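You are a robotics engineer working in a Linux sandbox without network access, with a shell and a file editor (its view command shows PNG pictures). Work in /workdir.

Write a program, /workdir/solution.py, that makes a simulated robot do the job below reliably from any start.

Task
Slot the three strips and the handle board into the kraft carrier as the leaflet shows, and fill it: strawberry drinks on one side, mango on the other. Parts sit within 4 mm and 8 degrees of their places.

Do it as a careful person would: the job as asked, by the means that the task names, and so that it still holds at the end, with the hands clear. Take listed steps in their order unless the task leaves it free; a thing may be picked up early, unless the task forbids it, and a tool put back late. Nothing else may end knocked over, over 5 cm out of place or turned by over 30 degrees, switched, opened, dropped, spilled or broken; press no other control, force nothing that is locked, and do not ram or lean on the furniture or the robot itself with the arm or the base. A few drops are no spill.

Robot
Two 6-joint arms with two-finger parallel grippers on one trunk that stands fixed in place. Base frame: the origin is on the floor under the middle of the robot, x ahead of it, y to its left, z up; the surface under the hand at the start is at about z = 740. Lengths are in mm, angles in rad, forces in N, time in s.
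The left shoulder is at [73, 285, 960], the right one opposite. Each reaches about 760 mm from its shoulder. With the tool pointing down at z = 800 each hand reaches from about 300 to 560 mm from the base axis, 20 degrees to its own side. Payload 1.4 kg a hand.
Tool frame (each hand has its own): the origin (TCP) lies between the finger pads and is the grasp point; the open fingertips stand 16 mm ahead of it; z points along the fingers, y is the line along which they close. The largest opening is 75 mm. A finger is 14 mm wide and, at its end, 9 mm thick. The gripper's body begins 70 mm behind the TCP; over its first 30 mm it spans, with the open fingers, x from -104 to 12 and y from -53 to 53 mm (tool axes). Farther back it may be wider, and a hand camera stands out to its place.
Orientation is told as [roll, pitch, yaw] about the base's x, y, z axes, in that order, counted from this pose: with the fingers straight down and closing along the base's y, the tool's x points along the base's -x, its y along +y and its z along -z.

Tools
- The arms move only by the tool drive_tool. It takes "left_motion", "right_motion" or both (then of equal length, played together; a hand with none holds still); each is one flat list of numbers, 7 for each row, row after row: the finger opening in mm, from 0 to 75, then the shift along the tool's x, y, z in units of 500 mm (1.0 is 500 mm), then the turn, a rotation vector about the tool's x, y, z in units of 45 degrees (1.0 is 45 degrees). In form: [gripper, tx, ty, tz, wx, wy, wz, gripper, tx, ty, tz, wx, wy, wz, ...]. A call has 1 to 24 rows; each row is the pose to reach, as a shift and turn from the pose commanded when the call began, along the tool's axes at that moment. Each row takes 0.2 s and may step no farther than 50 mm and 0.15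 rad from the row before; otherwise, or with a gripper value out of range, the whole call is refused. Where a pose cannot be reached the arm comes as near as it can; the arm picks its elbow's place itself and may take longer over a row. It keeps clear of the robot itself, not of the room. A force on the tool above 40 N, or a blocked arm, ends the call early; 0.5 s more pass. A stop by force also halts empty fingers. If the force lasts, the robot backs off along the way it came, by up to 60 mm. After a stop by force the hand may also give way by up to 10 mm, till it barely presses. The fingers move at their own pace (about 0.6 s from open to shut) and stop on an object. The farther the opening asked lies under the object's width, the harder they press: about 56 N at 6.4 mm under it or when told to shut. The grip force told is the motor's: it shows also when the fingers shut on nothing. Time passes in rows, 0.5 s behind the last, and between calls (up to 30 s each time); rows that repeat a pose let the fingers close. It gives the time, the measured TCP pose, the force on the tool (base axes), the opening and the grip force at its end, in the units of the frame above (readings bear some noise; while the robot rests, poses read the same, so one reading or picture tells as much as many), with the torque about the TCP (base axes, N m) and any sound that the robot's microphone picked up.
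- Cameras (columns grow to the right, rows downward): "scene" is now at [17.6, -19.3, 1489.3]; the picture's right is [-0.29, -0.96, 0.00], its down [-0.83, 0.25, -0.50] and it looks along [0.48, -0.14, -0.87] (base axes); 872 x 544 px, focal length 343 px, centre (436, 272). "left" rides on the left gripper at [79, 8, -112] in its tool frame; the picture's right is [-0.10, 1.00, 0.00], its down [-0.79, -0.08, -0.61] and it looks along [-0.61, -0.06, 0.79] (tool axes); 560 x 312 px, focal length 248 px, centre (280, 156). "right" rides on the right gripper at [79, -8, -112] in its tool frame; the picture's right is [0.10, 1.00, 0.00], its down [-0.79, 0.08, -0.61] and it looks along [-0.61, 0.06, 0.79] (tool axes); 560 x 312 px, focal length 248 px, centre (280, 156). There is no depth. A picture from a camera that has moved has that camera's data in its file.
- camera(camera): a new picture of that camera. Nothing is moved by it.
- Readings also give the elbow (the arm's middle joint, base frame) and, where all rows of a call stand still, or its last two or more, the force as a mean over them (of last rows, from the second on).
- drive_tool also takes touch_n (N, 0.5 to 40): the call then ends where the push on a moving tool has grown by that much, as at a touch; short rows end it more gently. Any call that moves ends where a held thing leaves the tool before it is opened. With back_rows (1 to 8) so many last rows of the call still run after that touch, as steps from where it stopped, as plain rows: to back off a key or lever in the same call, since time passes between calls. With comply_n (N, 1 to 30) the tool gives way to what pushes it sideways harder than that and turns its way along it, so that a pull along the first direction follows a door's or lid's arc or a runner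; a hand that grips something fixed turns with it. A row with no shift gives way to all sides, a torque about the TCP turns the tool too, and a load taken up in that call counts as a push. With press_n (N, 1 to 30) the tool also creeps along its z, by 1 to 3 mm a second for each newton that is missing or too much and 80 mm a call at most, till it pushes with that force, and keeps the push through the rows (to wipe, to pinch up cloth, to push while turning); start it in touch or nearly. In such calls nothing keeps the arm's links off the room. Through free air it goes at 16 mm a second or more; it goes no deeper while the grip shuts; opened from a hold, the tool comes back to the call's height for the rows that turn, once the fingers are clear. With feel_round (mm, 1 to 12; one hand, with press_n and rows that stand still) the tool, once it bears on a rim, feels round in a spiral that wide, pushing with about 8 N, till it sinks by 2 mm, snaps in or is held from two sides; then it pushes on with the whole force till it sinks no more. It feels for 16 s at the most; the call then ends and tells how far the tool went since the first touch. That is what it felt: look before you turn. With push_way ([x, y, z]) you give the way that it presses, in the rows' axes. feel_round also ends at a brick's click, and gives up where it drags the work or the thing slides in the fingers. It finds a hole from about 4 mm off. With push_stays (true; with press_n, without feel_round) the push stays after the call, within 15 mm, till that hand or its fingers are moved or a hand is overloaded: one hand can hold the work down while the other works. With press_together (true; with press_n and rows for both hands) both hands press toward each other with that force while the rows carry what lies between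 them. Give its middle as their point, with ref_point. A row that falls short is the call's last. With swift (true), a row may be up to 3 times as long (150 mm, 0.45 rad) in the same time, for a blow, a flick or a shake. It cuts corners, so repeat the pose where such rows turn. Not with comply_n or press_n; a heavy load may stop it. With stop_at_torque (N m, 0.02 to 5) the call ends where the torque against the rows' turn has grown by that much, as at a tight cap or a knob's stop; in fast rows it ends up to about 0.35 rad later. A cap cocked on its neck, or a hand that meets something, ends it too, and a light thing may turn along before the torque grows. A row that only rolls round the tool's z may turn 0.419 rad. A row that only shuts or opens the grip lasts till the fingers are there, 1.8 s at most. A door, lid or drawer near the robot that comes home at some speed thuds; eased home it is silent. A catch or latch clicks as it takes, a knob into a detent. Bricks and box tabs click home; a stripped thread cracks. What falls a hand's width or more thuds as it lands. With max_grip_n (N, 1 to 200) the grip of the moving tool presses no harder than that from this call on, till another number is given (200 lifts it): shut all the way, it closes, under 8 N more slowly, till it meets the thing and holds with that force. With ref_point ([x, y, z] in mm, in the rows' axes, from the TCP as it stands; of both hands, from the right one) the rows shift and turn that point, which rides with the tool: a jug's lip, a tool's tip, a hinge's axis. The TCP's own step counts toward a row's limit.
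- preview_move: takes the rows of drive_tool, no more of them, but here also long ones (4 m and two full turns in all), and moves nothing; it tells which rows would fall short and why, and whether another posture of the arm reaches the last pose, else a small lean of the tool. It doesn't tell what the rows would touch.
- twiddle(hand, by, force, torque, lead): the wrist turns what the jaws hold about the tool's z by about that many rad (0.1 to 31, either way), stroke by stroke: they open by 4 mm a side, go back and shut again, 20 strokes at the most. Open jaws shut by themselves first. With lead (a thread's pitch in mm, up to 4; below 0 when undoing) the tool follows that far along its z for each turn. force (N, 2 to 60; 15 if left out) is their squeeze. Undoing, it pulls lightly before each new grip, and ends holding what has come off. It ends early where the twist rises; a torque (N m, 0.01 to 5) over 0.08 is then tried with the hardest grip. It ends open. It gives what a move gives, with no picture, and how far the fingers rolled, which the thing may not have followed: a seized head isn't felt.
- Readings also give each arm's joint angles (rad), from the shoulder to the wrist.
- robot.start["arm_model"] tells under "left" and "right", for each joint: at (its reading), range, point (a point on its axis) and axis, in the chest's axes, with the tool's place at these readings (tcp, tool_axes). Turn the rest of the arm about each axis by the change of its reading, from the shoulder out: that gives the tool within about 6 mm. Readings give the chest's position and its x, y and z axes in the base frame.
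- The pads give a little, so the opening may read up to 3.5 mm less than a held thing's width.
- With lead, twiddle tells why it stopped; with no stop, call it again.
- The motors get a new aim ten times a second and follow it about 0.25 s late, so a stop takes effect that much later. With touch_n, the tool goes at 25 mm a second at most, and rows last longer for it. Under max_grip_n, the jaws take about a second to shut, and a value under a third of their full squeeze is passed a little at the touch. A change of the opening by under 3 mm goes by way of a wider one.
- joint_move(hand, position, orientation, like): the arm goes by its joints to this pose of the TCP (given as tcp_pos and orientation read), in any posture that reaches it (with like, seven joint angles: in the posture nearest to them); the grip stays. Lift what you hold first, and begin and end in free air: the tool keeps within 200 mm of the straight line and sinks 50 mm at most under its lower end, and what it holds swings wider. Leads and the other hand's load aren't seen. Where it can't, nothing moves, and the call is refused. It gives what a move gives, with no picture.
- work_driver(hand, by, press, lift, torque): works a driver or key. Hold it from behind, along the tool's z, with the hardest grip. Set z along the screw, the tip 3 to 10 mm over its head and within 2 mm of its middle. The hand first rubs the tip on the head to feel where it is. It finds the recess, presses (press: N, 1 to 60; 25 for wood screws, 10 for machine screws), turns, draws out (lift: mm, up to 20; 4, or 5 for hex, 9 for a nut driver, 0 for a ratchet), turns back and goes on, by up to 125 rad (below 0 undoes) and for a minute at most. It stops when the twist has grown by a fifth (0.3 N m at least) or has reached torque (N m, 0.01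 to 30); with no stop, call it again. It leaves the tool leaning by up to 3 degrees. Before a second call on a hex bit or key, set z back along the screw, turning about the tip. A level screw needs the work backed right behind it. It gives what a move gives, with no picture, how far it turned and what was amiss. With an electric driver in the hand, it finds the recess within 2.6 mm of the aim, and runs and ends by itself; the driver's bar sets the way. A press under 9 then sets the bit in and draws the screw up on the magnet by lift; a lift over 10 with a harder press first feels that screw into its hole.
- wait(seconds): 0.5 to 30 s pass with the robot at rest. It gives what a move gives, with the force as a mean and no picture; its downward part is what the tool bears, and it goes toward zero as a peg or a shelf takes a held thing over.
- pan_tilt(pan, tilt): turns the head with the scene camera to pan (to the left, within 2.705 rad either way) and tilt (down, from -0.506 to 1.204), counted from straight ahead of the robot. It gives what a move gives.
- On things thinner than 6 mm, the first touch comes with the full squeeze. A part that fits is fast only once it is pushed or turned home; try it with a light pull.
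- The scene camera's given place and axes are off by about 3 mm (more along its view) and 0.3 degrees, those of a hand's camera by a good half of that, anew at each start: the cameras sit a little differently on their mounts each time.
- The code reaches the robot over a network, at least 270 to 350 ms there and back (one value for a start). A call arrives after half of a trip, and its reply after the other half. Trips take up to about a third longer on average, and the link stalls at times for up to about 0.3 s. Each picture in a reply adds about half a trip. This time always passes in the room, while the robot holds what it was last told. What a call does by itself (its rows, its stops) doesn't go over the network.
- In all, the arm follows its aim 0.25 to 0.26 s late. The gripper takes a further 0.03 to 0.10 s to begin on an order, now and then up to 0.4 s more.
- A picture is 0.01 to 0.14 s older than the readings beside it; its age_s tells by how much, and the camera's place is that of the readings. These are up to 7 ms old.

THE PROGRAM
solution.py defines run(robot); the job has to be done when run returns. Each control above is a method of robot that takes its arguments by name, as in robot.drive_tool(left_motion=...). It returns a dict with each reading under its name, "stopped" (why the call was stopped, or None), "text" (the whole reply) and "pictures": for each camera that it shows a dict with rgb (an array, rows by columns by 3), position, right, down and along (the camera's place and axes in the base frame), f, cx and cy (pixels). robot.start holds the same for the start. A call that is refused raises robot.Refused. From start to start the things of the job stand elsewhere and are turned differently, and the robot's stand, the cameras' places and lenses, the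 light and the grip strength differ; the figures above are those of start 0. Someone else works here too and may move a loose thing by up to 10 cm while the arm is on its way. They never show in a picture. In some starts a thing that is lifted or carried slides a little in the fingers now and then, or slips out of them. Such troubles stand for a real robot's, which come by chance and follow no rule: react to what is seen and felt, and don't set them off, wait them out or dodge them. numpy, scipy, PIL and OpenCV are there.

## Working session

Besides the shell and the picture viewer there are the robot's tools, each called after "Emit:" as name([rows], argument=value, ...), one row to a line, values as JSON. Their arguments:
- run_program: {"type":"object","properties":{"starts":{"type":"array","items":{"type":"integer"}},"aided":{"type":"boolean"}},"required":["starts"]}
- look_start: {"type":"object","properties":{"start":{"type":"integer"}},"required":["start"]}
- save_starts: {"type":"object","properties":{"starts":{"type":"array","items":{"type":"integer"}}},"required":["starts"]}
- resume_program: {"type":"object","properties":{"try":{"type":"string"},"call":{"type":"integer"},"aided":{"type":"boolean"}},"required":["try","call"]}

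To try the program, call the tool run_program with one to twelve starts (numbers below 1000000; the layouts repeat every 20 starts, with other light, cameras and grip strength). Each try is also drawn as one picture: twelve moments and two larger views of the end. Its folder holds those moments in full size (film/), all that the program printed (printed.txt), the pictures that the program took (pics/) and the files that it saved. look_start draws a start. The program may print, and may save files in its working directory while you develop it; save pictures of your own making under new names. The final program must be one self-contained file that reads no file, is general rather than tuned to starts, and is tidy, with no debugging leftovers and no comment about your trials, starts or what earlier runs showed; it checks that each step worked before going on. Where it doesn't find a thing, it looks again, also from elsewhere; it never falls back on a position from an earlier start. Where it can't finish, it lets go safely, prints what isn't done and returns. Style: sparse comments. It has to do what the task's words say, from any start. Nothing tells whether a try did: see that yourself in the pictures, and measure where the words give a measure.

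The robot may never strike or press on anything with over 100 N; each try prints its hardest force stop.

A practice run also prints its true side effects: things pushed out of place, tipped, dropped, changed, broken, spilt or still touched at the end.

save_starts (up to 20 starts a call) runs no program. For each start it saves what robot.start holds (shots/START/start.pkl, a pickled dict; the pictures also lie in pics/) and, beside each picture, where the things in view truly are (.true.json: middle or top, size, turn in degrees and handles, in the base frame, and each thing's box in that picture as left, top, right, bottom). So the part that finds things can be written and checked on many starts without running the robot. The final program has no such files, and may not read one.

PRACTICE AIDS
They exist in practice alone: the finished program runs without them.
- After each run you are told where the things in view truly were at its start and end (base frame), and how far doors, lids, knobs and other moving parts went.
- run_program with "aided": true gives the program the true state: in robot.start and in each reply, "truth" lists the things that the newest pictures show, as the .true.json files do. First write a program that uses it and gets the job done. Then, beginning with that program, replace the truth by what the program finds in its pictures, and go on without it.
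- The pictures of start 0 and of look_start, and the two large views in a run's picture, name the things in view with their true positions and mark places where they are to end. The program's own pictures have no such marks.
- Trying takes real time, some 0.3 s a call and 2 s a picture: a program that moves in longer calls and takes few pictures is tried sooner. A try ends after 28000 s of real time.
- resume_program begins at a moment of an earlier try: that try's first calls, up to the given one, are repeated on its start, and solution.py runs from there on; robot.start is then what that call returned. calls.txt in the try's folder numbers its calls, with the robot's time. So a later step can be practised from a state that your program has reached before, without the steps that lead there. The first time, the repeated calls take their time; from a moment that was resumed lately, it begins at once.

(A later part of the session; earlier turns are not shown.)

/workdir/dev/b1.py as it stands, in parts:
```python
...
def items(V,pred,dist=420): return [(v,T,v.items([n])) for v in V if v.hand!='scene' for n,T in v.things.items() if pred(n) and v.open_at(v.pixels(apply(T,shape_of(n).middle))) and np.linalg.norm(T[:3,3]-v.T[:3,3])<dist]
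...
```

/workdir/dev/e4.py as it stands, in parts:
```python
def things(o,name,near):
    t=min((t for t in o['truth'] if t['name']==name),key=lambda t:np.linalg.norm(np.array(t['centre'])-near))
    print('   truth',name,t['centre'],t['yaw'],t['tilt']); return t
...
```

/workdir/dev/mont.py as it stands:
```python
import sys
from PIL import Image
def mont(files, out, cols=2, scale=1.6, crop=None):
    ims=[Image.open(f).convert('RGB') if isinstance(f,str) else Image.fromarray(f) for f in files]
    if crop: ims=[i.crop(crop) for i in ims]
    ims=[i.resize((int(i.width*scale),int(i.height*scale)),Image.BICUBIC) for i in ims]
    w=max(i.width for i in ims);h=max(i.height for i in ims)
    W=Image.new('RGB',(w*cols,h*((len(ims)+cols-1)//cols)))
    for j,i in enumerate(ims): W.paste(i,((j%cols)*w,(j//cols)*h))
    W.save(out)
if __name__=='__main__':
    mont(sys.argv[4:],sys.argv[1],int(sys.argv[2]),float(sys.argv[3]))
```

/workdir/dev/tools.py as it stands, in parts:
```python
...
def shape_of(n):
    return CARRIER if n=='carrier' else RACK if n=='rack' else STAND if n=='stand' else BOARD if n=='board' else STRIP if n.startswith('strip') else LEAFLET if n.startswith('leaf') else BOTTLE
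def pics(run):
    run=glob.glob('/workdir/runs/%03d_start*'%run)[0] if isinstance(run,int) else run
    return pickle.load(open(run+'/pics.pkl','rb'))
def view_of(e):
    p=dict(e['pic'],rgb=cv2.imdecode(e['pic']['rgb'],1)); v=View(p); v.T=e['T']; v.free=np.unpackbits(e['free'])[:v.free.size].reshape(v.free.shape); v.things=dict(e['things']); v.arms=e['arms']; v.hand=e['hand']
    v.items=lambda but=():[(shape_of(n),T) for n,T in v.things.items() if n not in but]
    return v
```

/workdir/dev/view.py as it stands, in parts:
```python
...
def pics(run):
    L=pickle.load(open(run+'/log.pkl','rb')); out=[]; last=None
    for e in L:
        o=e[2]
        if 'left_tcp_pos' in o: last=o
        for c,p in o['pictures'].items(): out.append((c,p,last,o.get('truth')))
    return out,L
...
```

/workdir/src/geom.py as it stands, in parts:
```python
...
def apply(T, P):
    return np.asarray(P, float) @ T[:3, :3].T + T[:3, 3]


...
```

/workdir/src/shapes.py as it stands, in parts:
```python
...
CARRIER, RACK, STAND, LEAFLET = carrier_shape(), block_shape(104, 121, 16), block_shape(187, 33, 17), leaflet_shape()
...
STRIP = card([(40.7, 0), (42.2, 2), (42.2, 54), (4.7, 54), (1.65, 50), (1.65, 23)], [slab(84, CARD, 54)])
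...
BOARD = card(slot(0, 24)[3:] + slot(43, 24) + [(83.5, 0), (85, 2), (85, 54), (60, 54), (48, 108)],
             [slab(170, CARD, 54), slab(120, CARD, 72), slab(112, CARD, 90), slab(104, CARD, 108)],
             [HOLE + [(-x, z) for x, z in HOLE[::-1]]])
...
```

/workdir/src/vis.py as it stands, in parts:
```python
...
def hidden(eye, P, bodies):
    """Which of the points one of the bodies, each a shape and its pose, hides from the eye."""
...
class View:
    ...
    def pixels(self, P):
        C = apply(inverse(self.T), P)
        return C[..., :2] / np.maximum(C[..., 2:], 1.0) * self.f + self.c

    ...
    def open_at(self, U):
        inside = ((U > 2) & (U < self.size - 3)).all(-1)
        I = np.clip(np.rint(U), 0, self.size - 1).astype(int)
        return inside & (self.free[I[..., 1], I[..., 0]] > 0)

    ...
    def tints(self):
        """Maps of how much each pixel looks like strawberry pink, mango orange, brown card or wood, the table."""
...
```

View /workdir/tmp/a.png

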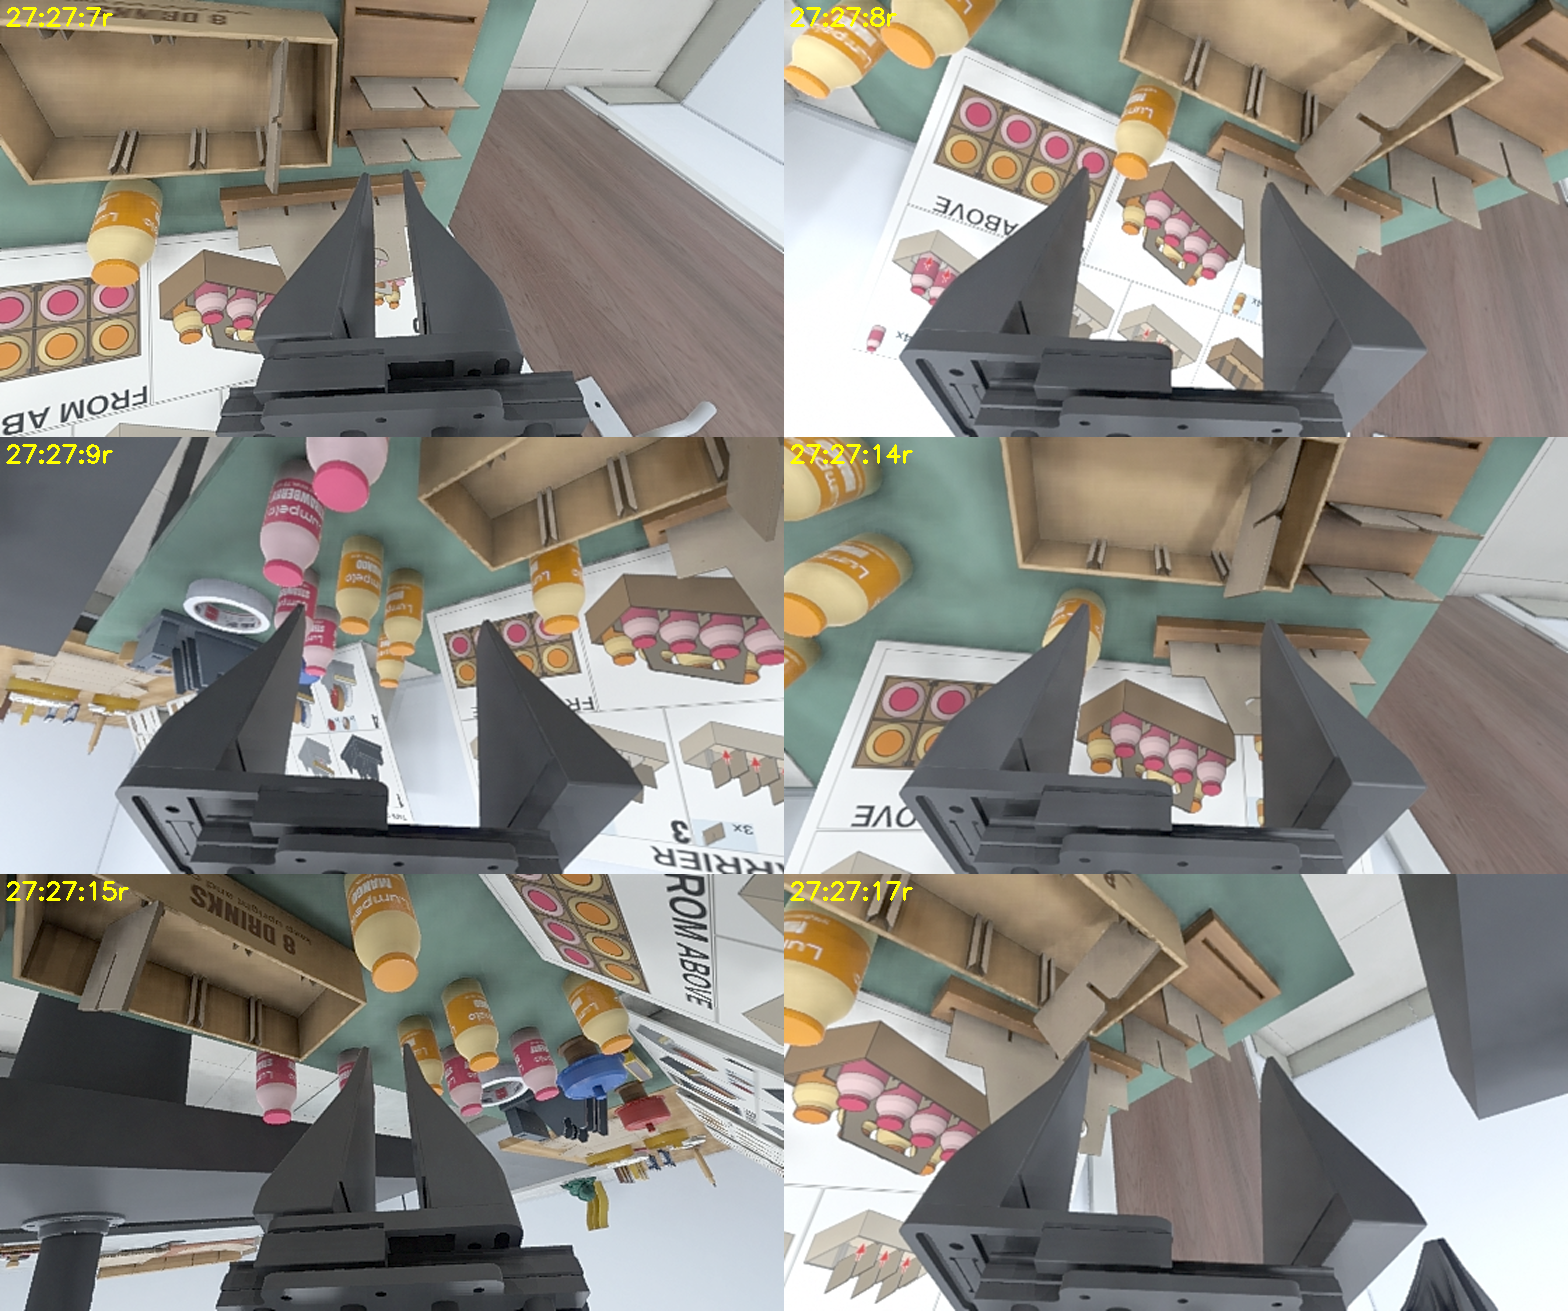

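```bash
cd /workdir; cat dev/load.py dev/h3.py dev/h4.py; cat > tmp/c1.py <<'E'
exec(open('/workdir/dev/load.py').read())
P=pics('/workdir/runs/027_start27')
print([t for t in P[8]['truth'] if 'strip' in t['name']][:1])
E
python tmp/c1.py; ls runs
```

```text
import os
for f in 'head geom chain vis shapes world arm find table scout plan job'.split():
    if os.path.exists(f'/workdir/src/{f}.py'): exec(compile(open(f'/workdir/src/{f}.py').read(),f,'exec'))
exec(open('/workdir/dev/tools.py').read())
exec(open('/workdir/dev/load.py').read())
for d in sorted(glob.glob('/workdir/runs/%s*'%sys.argv[1])):
    P=pics(d); F=pickle.load(open(d+'/falls.pkl','rb'))
    for n,f in enumerate(F):
        if sys.argv[2:] and n not in eval(sys.argv[2]): continue
        views=[view_of(P[i]) for i in f['looks']]
        for v,T in zip(views,f['Ts']): v.T=T
        sh=globals()[f['shape']]; others=[(globals()[k],T) for k,T in f['others']]; t0=time.time()
        fit=find_fallen(views,sh,f['tint'],others,f['guesses'],np.random.default_rng(0)); m=apply(fit.T,sh.middle)
        want={'BOTTLE':f['tint'],'STRIP':'cross strip','BOARD':'handle board'}[f['shape']]
        tr=[t for i in f['looks'] for t in P[i]['truth'] or [] if t['name'].startswith(want)]; t=min(tr,key=lambda t:np.linalg.norm(m-t['centre'])) if tr else dict(centre=[0,0,0],tilt=0)
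        print(n,f['shape'],f['tint'][:1],f['looks'],m.round(),'%.2f/%d'%(fit.share,fit.count),'off',(m-t['centre']).round(),'tilt',t['tilt'],'%.0fs'%(time.time()-t0),flush=True)
exec(open('/workdir/dev/load.py').read())
d=glob.glob('/workdir/runs/%s*'%sys.argv[1])[0]; P=pics(d); f=pickle.load(open(d+'/falls.pkl','rb'))[int(sys.argv[2])]; ims=[]
sh=globals()[f['shape']]; others=[(globals()[k],T) for k,T in f['others']]
src=open('src/find.py').read(); exec(src[src.index('def find_fallen'):].replace("        if tinted > .6","        print('   ',apply(T,shape.middle).round(),T[:3,2],'tot %.1f %.2f/%d strain %.1f tint %.1f'%(total,fit.share,fit.count,strain,tinted),[round(t.likeness(apply(T,[shape.middle]),T[None,:3,:3])[0],2) for t in traces])\n        if tinted > .6") if 'v' in os.environ else '')
for looks in sys.argv[3:]:
    views=[view_of(P[int(i)]) for i in looks.split(',')]; t0=time.time()
    fit=find_fallen(views,sh,f['tint'],others,f['guesses'],np.random.default_rng(0)); print(looks,apply(fit.T,sh.middle).round(),'%.2f/%d'%(fit.share,fit.count),'%.0fs'%(time.time()-t0))
    v=views[-1]; ims.append(overlay(v,[(sh,fit.T)],1.1 if v.hand!='scene' else 616/872,1.4))
mont(ims,'/workdir/tmp/a.png',3,1)
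[{'name': 'cross strip', 'centre': [322.0, 32.0, 796.0], 'size': [84.0, 3.0, 54.0], 'yaw': -12.0, 'tilt': 32, 'foot_top_z': [751.0, 841.0]}]
002_start19
003_start19
004_start1
005_start1
006_start1
007_start1
008_start1
009_start0
009_start1
009_start2
009_start3
009_start4
009_start5
009_start6
009_start7
009_start8
009_start9
010_start1
011_start1
012_start1
013_start0
013_start2
013_start3
013_start4
013_start5
013_start6
014_start0
014_start2
014_start4
014_start6
015_start0
015_start4
015_start6
015_start7
015_start8
015_start9
016_start6
017_start6
018_start10
018_start12
018_start15
018_start16
018_start19
018_start6
018_start7
018_start8
019_start19
020_start10
020_start12
020_start15
020_start8
021_start12
022_start10
023_start21
023_start22
023_start23
023_start24
023_start25
023_start26
024_start25
025_start27
026_start28
027_start27
```

```bash
cd /workdir; cat dev/tools.py; cat > tmp/c2.py <<'E'
exec(open('/workdir/dev/load.py').read())
ims=[]
for d in sorted(glob.glob('/workdir/runs/009*')+glob.glob('/workdir/runs/018*')+glob.glob('/workdir/runs/023*')):
    if not os.path.exists(d+'/pics.pkl'): continue
    try: P=pics(d)
    except Exception as e: print(d,e); continue
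    k=[i for i,e in enumerate(P) if e['hand']!='scene']
    if len(k)<8: continue
    v=view_of(P[k[6]]); im=v.rgb.copy(); cv2.putText(im,d.split('/')[-1],(5,300),0,.6,(255,255,0),2); ims.append(cv2.resize(im,None,fx=.7,fy=.7,interpolation=cv2.INTER_AREA))
mont(ims[:20],'/workdir/tmp/a.png',4,1)
E
python tmp/c2.py
```

```text
import sys,time,pickle,glob,json; sys.path.insert(0,'/workdir/dev')
from mont import mont
def rectify(view,T,xr,yr,sc=6,grid=10,gain=1.0):
    xs=np.arange(xr[0],xr[1],1/sc);ys=np.arange(yr[1],yr[0],-1/sc)
    P=np.stack([*np.meshgrid(xs,ys),np.zeros((len(ys),len(xs)))],-1)
    U=view.pixels(apply(T,P)).astype(np.float32)
    im=cv2.remap(view.rgb,U[...,0],U[...,1],cv2.INTER_CUBIC)
    im=np.clip(255*(im/255.)**(1/gain),0,255).astype(np.uint8)
    for x in np.arange(np.ceil(xr[0]/grid)*grid,xr[1],grid):
        cv2.putText(im,'%d'%x,(int((x-xr[0])*sc)-10,12),0,.4,(0,255,255))
        for y in np.arange(np.ceil(yr[0]/grid)*grid,yr[1],grid):
            cv2.drawMarker(im,(int(round((x-xr[0])*sc)),int(round((yr[1]-y)*sc))),(0,0,255),cv2.MARKER_CROSS,7)
            cv2.putText(im,'%d'%y,(2,int((yr[1]-y)*sc)+4),0,.4,(0,255,255))
    return im
def overlay(view,items,sc=3,gain=1.0,mask=False):
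    im=cv2.resize(view.rgb,None,fx=sc,fy=sc,interpolation=cv2.INTER_CUBIC)
    im=np.clip(255*(im/255.)**(1/gain),0,255).astype(np.uint8)
    if mask:
        m=cv2.resize(view.free,None,fx=sc,fy=sc,interpolation=cv2.INTER_NEAREST); im[cv2.morphologyEx(m,cv2.MORPH_GRADIENT,np.ones((2,2)))>0]=(255,0,0)
    for k,(shape,T) in enumerate(items):
        mid,half=view.marks(shape,T,[b for j,b in enumerate(items) if j!=k])
        for a,b in zip(view.pixels(apply(T,mid-half*.6)),view.pixels(apply(T,mid+half*.6))):
            cv2.line(im,tuple(np.int32(((a+.5)*sc-.5)*16)),tuple(np.int32(((b+.5)*sc-.5)*16)),(0,0,255) if shape is not CARRIER else (255,0,255),1,cv2.LINE_AA,4)
    return im
np.set_printoptions(suppress=True,precision=2,linewidth=170)
XZ=pose((0,0,0),turn(X*np.pi/2))
SH={'kraft drinks carrier':CARRIER,'cross strip':STRIP,'handle board':BOARD,'strawberry drink':BOTTLE,'mango drink':BOTTLE}
def truths(T):
    return [(SH[t['name']],flat(t['centre'][0],t['centre'][1],np.radians(t['yaw']),t['foot_top_z'][0])) for t in T if t['name'] in SH]
def shape_of(n):
    return CARRIER if n=='carrier' else RACK if n=='rack' else STAND if n=='stand' else BOARD if n=='board' else STRIP if n.startswith('strip') else LEAFLET if n.startswith('leaf') else BOTTLE
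def pics(run):
    run=glob.glob('/workdir/runs/%03d_start*'%run)[0] if isinstance(run,int) else run
    return pickle.load(open(run+'/pics.pkl','rb'))
def view_of(e):
    p=dict(e['pic'],rgb=cv2.imdecode(e['pic']['rgb'],1)); v=View(p); v.T=e['T']; v.free=np.unpackbits(e['free'])[:v.free.size].reshape(v.free.shape); v.things=dict(e['things']); v.arms=e['arms']; v.hand=e['hand']
    v.items=lambda but=():[(shape_of(n),T) for n,T in v.things.items() if n not in but]
    return v
```

View /workdir/tmp/a.png

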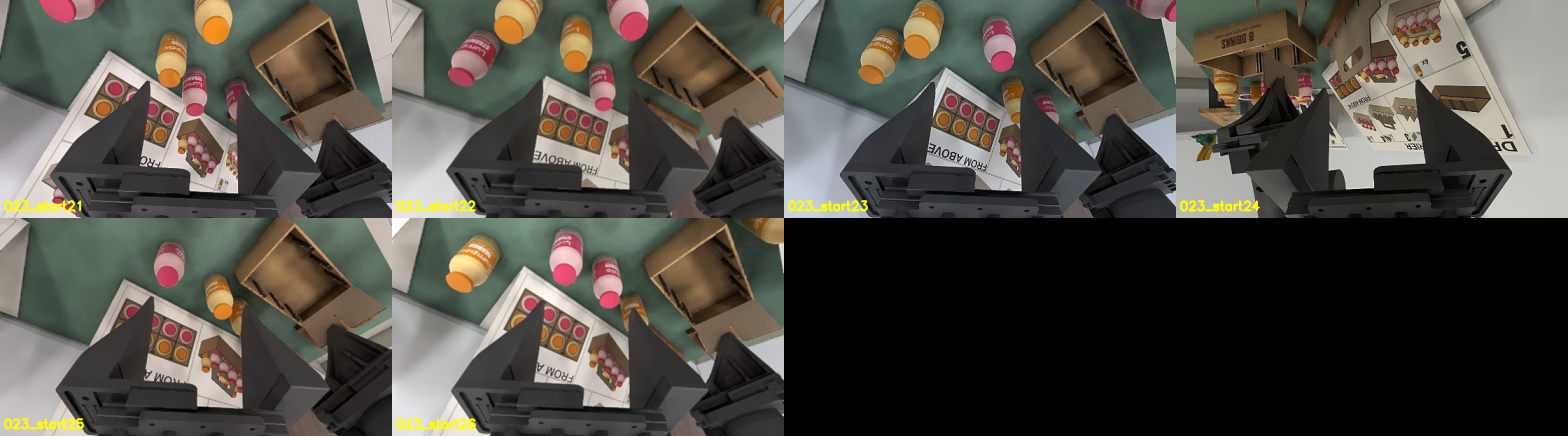

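```bash
cd /workdir; cat > tmp/c3.py <<'E'
exec(open('/workdir/dev/load.py').read())
def face_pts(shape):
    if shape is STRIP: return np.array([(x,y,z) for x in (-36,-24,-12,12,24,36) for z in (8,20,32,44) for y in (-1.5,1.5)],float)
    if shape is BOARD: return np.array([(x,y,z) for x in (-70,-55,-20,20,55,70) for z in (20,32,44) for y in (-1.5,1.5)]+[(x,y,62) for x in (-30,0,30) for y in (-1.5,1.5)],float)
    if shape is CARRIER: return np.array([(x,y,z) for x in (-70,-60,-20,20,60,70) for z in (12,25,38) for y in (-42.3,42.3)]+[(x,y,4.3) for x in (-70,-60,-20,20,60,70) for y in (-25,0,25)]+[(x,y,z) for x in (-85.7,85.7) for y in (-25,0,25) for z in (12,25,38)],float)
    if shape is RACK: return np.array([(x,y,16.3) for x in (-40,-20,0,20,40) for y in (-22,22,-55,55)],float)
for d in sorted(glob.glob('/workdir/runs/023*')+glob.glob('/workdir/runs/027*')+glob.glob('/workdir/runs/022*')):
    P=pics(d); out=[]
    for hand in ('scene','left','right'):
        acc={}
        for e in [e for e in P[:30] if e['hand']==hand][:6]:
            v=view_of(e); L=np.log(cv2.GaussianBlur(v.rgb,(0,0),.8).astype(np.float32)+12)
            for n,T in v.things.items():
                sh=shape_of(n); Q=face_pts(sh)
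                if Q is None: continue
                Q=apply(T,Q); ok=v.open_at(v.pixels(Q))&~hidden(v.T[:3,3],Q,v.items())
                I=np.rint(v.pixels(Q[ok])).astype(int); c=L[I[:,1],I[:,0]]
                acc.setdefault('card' if sh in (STRIP,BOARD) else n,[]).append(np.c_[c[:,0]-c[:,2],c[:,0]-c[:,1],c[:,1]])
        out.append(hand[0]+' '+' '.join('%s[%.2f %.2f %.2f]'%(k[:4],*np.percentile(np.vstack(a)[:,0],(10,50,90))) for k,a in sorted(acc.items()) if len(np.vstack(a))))
    print(d[-7:],' | '.join(out))
E
python tmp/c3.py
```

```text
start10 s card[0.28 0.29 0.32] carr[0.55 0.59 0.64] rack[0.53 0.57 0.60] | l card[0.27 0.30 0.33] carr[0.56 0.61 0.69] rack[0.39 0.57 0.65] | r card[0.33 0.41 0.52] carr[0.63 0.69 0.75] rack[0.52 0.60 0.67]
start21 s card[0.27 0.28 0.30] carr[0.51 0.56 0.62] rack[0.52 0.56 0.59] | l card[0.23 0.25 0.29] carr[0.49 0.54 0.62] rack[0.35 0.50 0.60] | r card[0.23 0.27 0.32] carr[0.48 0.55 0.65] rack[0.44 0.49 0.58]
start22 s card[0.28 0.30 0.31] carr[0.55 0.61 0.66] rack[0.54 0.60 0.64] | l card[0.22 0.24 0.28] carr[0.48 0.53 0.60] rack[0.40 0.50 0.57] | r card[0.27 0.31 0.41] carr[0.53 0.60 0.68] rack[0.53 0.60 0.64]
start23 s card[0.19 0.21 0.23] carr[0.47 0.51 0.56] rack[0.47 0.51 0.57] | l card[0.24 0.26 0.31] carr[0.51 0.57 0.63] rack[0.43 0.54 0.62] | r card[0.18 0.23 0.33] carr[0.44 0.51 0.60] rack[0.35 0.47 0.55]
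start24 s card[0.25 0.28 0.31] carr[0.53 0.58 0.63] rack[0.52 0.56 0.58] | l card[0.31 0.34 0.49] carr[0.58 0.64 0.77] rack[0.57 0.57 0.57] | r card[0.29 0.34 0.43] carr[0.58 0.67 0.75] rack[0.48 0.54 0.60]
start25 s card[0.29 0.31 0.33] carr[0.54 0.59 0.63] rack[0.58 0.60 0.62] | l card[0.23 0.25 0.27] carr[0.48 0.54 0.60] rack[0.36 0.47 0.54] | r card[0.28 0.38 0.40] carr[0.52 0.59 0.71] rack[0.52 0.57 0.62]
start26 s card[0.25 0.26 0.28] carr[0.49 0.55 0.60] rack[0.50 0.56 0.61] | l card[0.25 0.27 0.31] carr[0.51 0.57 0.63] rack[0.42 0.54 0.64] | r card[0.26 0.31 0.36] carr[0.49 0.56 0.66] rack[0.43 0.56 0.63]
start27 s card[0.21 0.23 0.27] carr[0.46 0.53 0.59] rack[0.43 0.51 0.55] | l card[0.16 0.18 0.21] carr[0.37 0.48 0.57] rack[0.30 0.43 0.50] | r card[0.15 0.18 0.48] carr[0.27 0.47 0.59] rack[0.38 0.48 0.53]
```

```bash
cd /workdir; cat > tmp/c4.py <<'E'
exec(open('/workdir/dev/load.py').read())
P=pics('/workdir/runs/027_start27'); ims=[]
for i in (6,7,8,14,15,17):
    v=view_of(P[i]); L=np.log(cv2.GaussianBlur(v.rgb,(0,0),.8).astype(np.float32)+12); rb=L[...,0]-L[...,2]
    im=cv2.applyColorMap(np.clip(rb/.7*255,0,255).astype(np.uint8),cv2.COLORMAP_TURBO)[...,::-1].copy()
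    if v.hand=='scene': im=cv2.resize(im[100:256,230:510],(560,312),interpolation=cv2.INTER_NEAREST)
    ims.append(im)
mont(ims,'/workdir/tmp/a.png',3,1)
E
python tmp/c4.py
```

```text
(no output)
```

View /workdir/tmp/a.png

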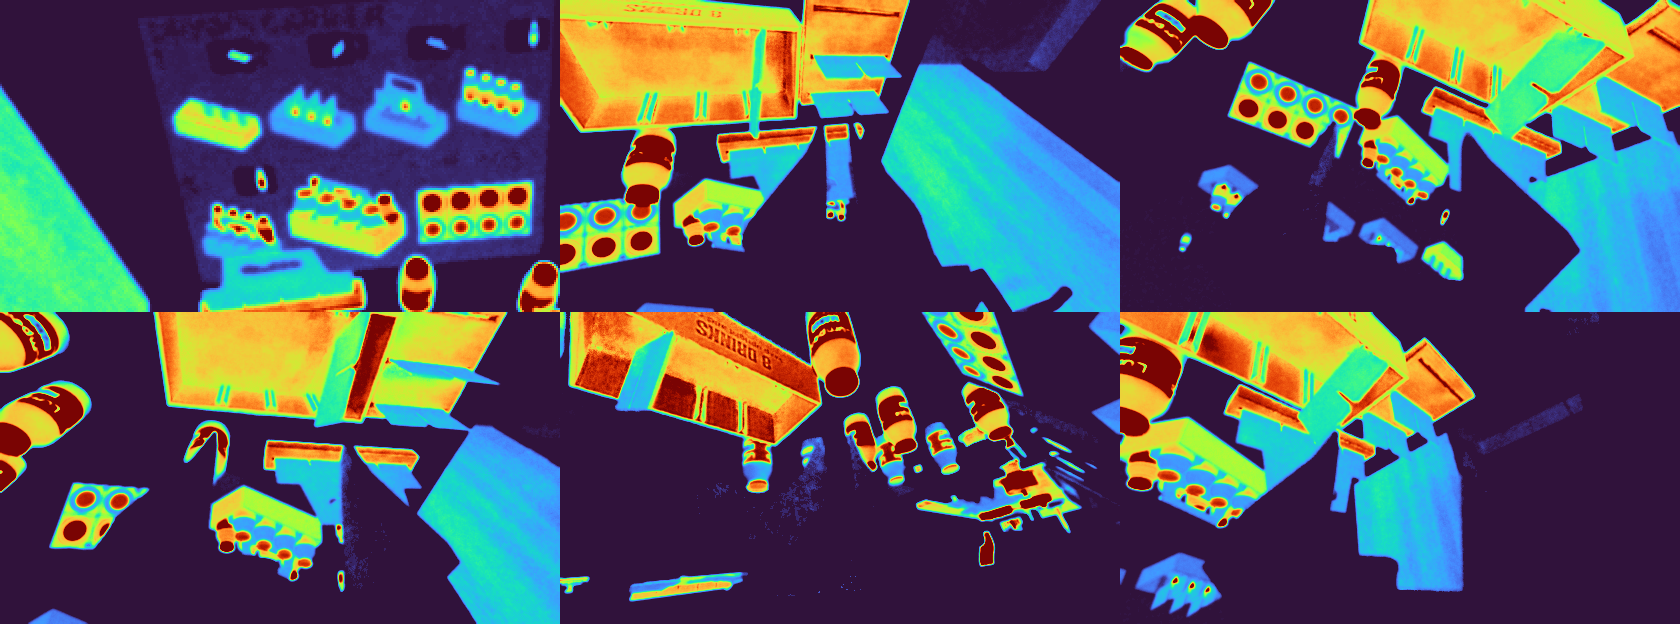

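```bash
cd /workdir; cat >> tmp/c3.py <<'E'
print()
rows=[]
for d in sorted(glob.glob('/workdir/runs/023*')+glob.glob('/workdir/runs/027*')+glob.glob('/workdir/runs/022*')):
    P=pics(d)
    for e in P[:30]:
        v=view_of(e); L=np.log(cv2.GaussianBlur(v.rgb,(0,0),.8).astype(np.float32)+12); acc={}
        t=(v.tints['table']>.8)
        if t.sum()<500: print('no table',d,t.sum()); continue
        for n,T in v.things.items():
            sh=shape_of(n); Q=face_pts(sh)
            if Q is None: continue
            Q=apply(T,Q); ok=v.open_at(v.pixels(Q))&~hidden(v.T[:3,3],Q,v.items())
            I=np.rint(v.pixels(Q[ok])).astype(int); c=L[I[:,1],I[:,0]]
            acc.setdefault('card' if sh in (STRIP,BOARD) else 'carr',[]).append(np.c_[c[:,0]-c[:,2],c[:,0]-c[:,1]])
        if len(acc)<2 or min(len(np.vstack(a)) for a in acc.values())<15: continue
        rows.append([int(d.split('start')[1]),'slr'.index(e['hand'][0]),np.median((L[...,0]-L[...,2])[t]),np.median((L[...,0]-L[...,1])[t]),*np.median(np.vstack(acc['card']),0),*np.percentile(np.vstack(acc['carr']),20,axis=0)])
R=np.array(rows)
for k in np.unique(R[:,:2],axis=0):
    r=R[(R[:,:2]==k).all(1)]; m=np.median(r,0); print(k,len(r),'table rb,rg',m[2:4],'card-table',m[4:6]-m[2:4],'sd',(r[:,4]-r[:,2]).std().round(2),'carr20-table',m[6:8]-m[2:4],'card rg',m[5].round(2))
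E
python tmp/c3.py | tail -26
```

```text
start27 s card[0.21 0.23 0.27] carr[0.46 0.53 0.59] rack[0.43 0.51 0.55] | l card[0.16 0.18 0.21] carr[0.37 0.48 0.57] rack[0.30 0.43 0.50] | r card[0.15 0.18 0.48] carr[0.27 0.47 0.59] rack[0.38 0.48 0.53]

[10.  0.] 1 table rb,rg [-0.04 -0.18] card-table [0.33 0.3 ] sd 0.0 carr20-table [0.59 0.4 ] card rg 0.12
[10.  1.] 13 table rb,rg [-0.03 -0.18] card-table [0.33 0.31] sd 0.02 carr20-table [0.58 0.41] card rg 0.12
[10.  2.] 15 table rb,rg [ 0.06 -0.13] card-table [0.39 0.34] sd 0.04 carr20-table [0.58 0.41] card rg 0.21
[21.  0.] 1 table rb,rg [-0.05 -0.16] card-table [0.34 0.3 ] sd 0.0 carr20-table [0.59 0.4 ] card rg 0.14
[21.  1.] 17 table rb,rg [-0.08 -0.18] card-table [0.34 0.31] sd 0.01 carr20-table [0.55 0.41] card rg 0.12
[21.  2.] 12 table rb,rg [-0.06 -0.17] card-table [0.37 0.32] sd 0.03 carr20-table [0.56 0.4 ] card rg 0.15
[22.  0.] 1 table rb,rg [-0.05 -0.18] card-table [0.35 0.32] sd 0.0 carr20-table [0.61 0.42] card rg 0.13
[22.  1.] 17 table rb,rg [-0.1  -0.21] card-table [0.35 0.31] sd 0.02 carr20-table [0.57 0.41] card rg 0.1
[22.  2.] 12 table rb,rg [-0.04 -0.17] card-table [0.38 0.33] sd 0.03 carr20-table [0.62 0.42] card rg 0.16
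[23.  0.] 1 table rb,rg [-0.12 -0.19] card-table [0.33 0.3 ] sd 0.0 carr20-table [0.61 0.41] card rg 0.11
[23.  1.] 16 table rb,rg [-0.08 -0.18] card-table [0.34 0.3 ] sd 0.02 carr20-table [0.54 0.41] card rg 0.13
[23.  2.] 9 table rb,rg [-0.14 -0.22] card-table [0.36 0.32] sd 0.04 carr20-table [0.61 0.41] card rg 0.1
[24.  0.] 1 table rb,rg [-0.06 -0.2 ] card-table [0.34 0.31] sd 0.0 carr20-table [0.61 0.41] card rg 0.11
[24.  1.] 14 table rb,rg [-0.01 -0.18] card-table [0.39 0.34] sd 0.07 carr20-table [0.63 0.43] card rg 0.15
[24.  2.] 7 table rb,rg [-0.01 -0.15] card-table [0.38 0.31] sd 0.01 carr20-table [0.57 0.41] card rg 0.16
[25.  0.] 1 table rb,rg [-0.04 -0.16] card-table [0.34 0.31] sd 0.0 carr20-table [0.59 0.41] card rg 0.15
[25.  1.] 12 table rb,rg [-0.09 -0.2 ] card-table [0.34 0.31] sd 0.03 carr20-table [0.6  0.41] card rg 0.11
[25.  2.] 11 table rb,rg [-0.04 -0.17] card-table [0.42 0.35] sd 0.04 carr20-table [0.59 0.41] card rg 0.18
[26.  0.] 1 table rb,rg [-0.07 -0.19] card-table [0.33 0.3 ] sd 0.0 carr20-table [0.59 0.4 ] card rg 0.11
[26.  1.] 17 table rb,rg [-0.06 -0.19] card-table [0.33 0.3 ] sd 0.01 carr20-table [0.54 0.41] card rg 0.11
[26.  2.] 11 table rb,rg [-0.05 -0.18] card-table [0.37 0.33] sd 0.02 carr20-table [0.56 0.4 ] card rg 0.15
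[27.  0.] 4 table rb,rg [-0.12 -0.23] card-table [0.35 0.31] sd 0.0 carr20-table [0.6  0.41] card rg 0.08
[27.  1.] 8 table rb,rg [-0.15 -0.23] card-table [0.34 0.3 ] sd 0.0 carr20-table [0.54 0.39] card rg 0.07
[27.  2.] 7 table rb,rg [-0.16 -0.23] card-table [0.35 0.31] sd 0.12 carr20-table [0.6 0.4] card rg 0.08
```

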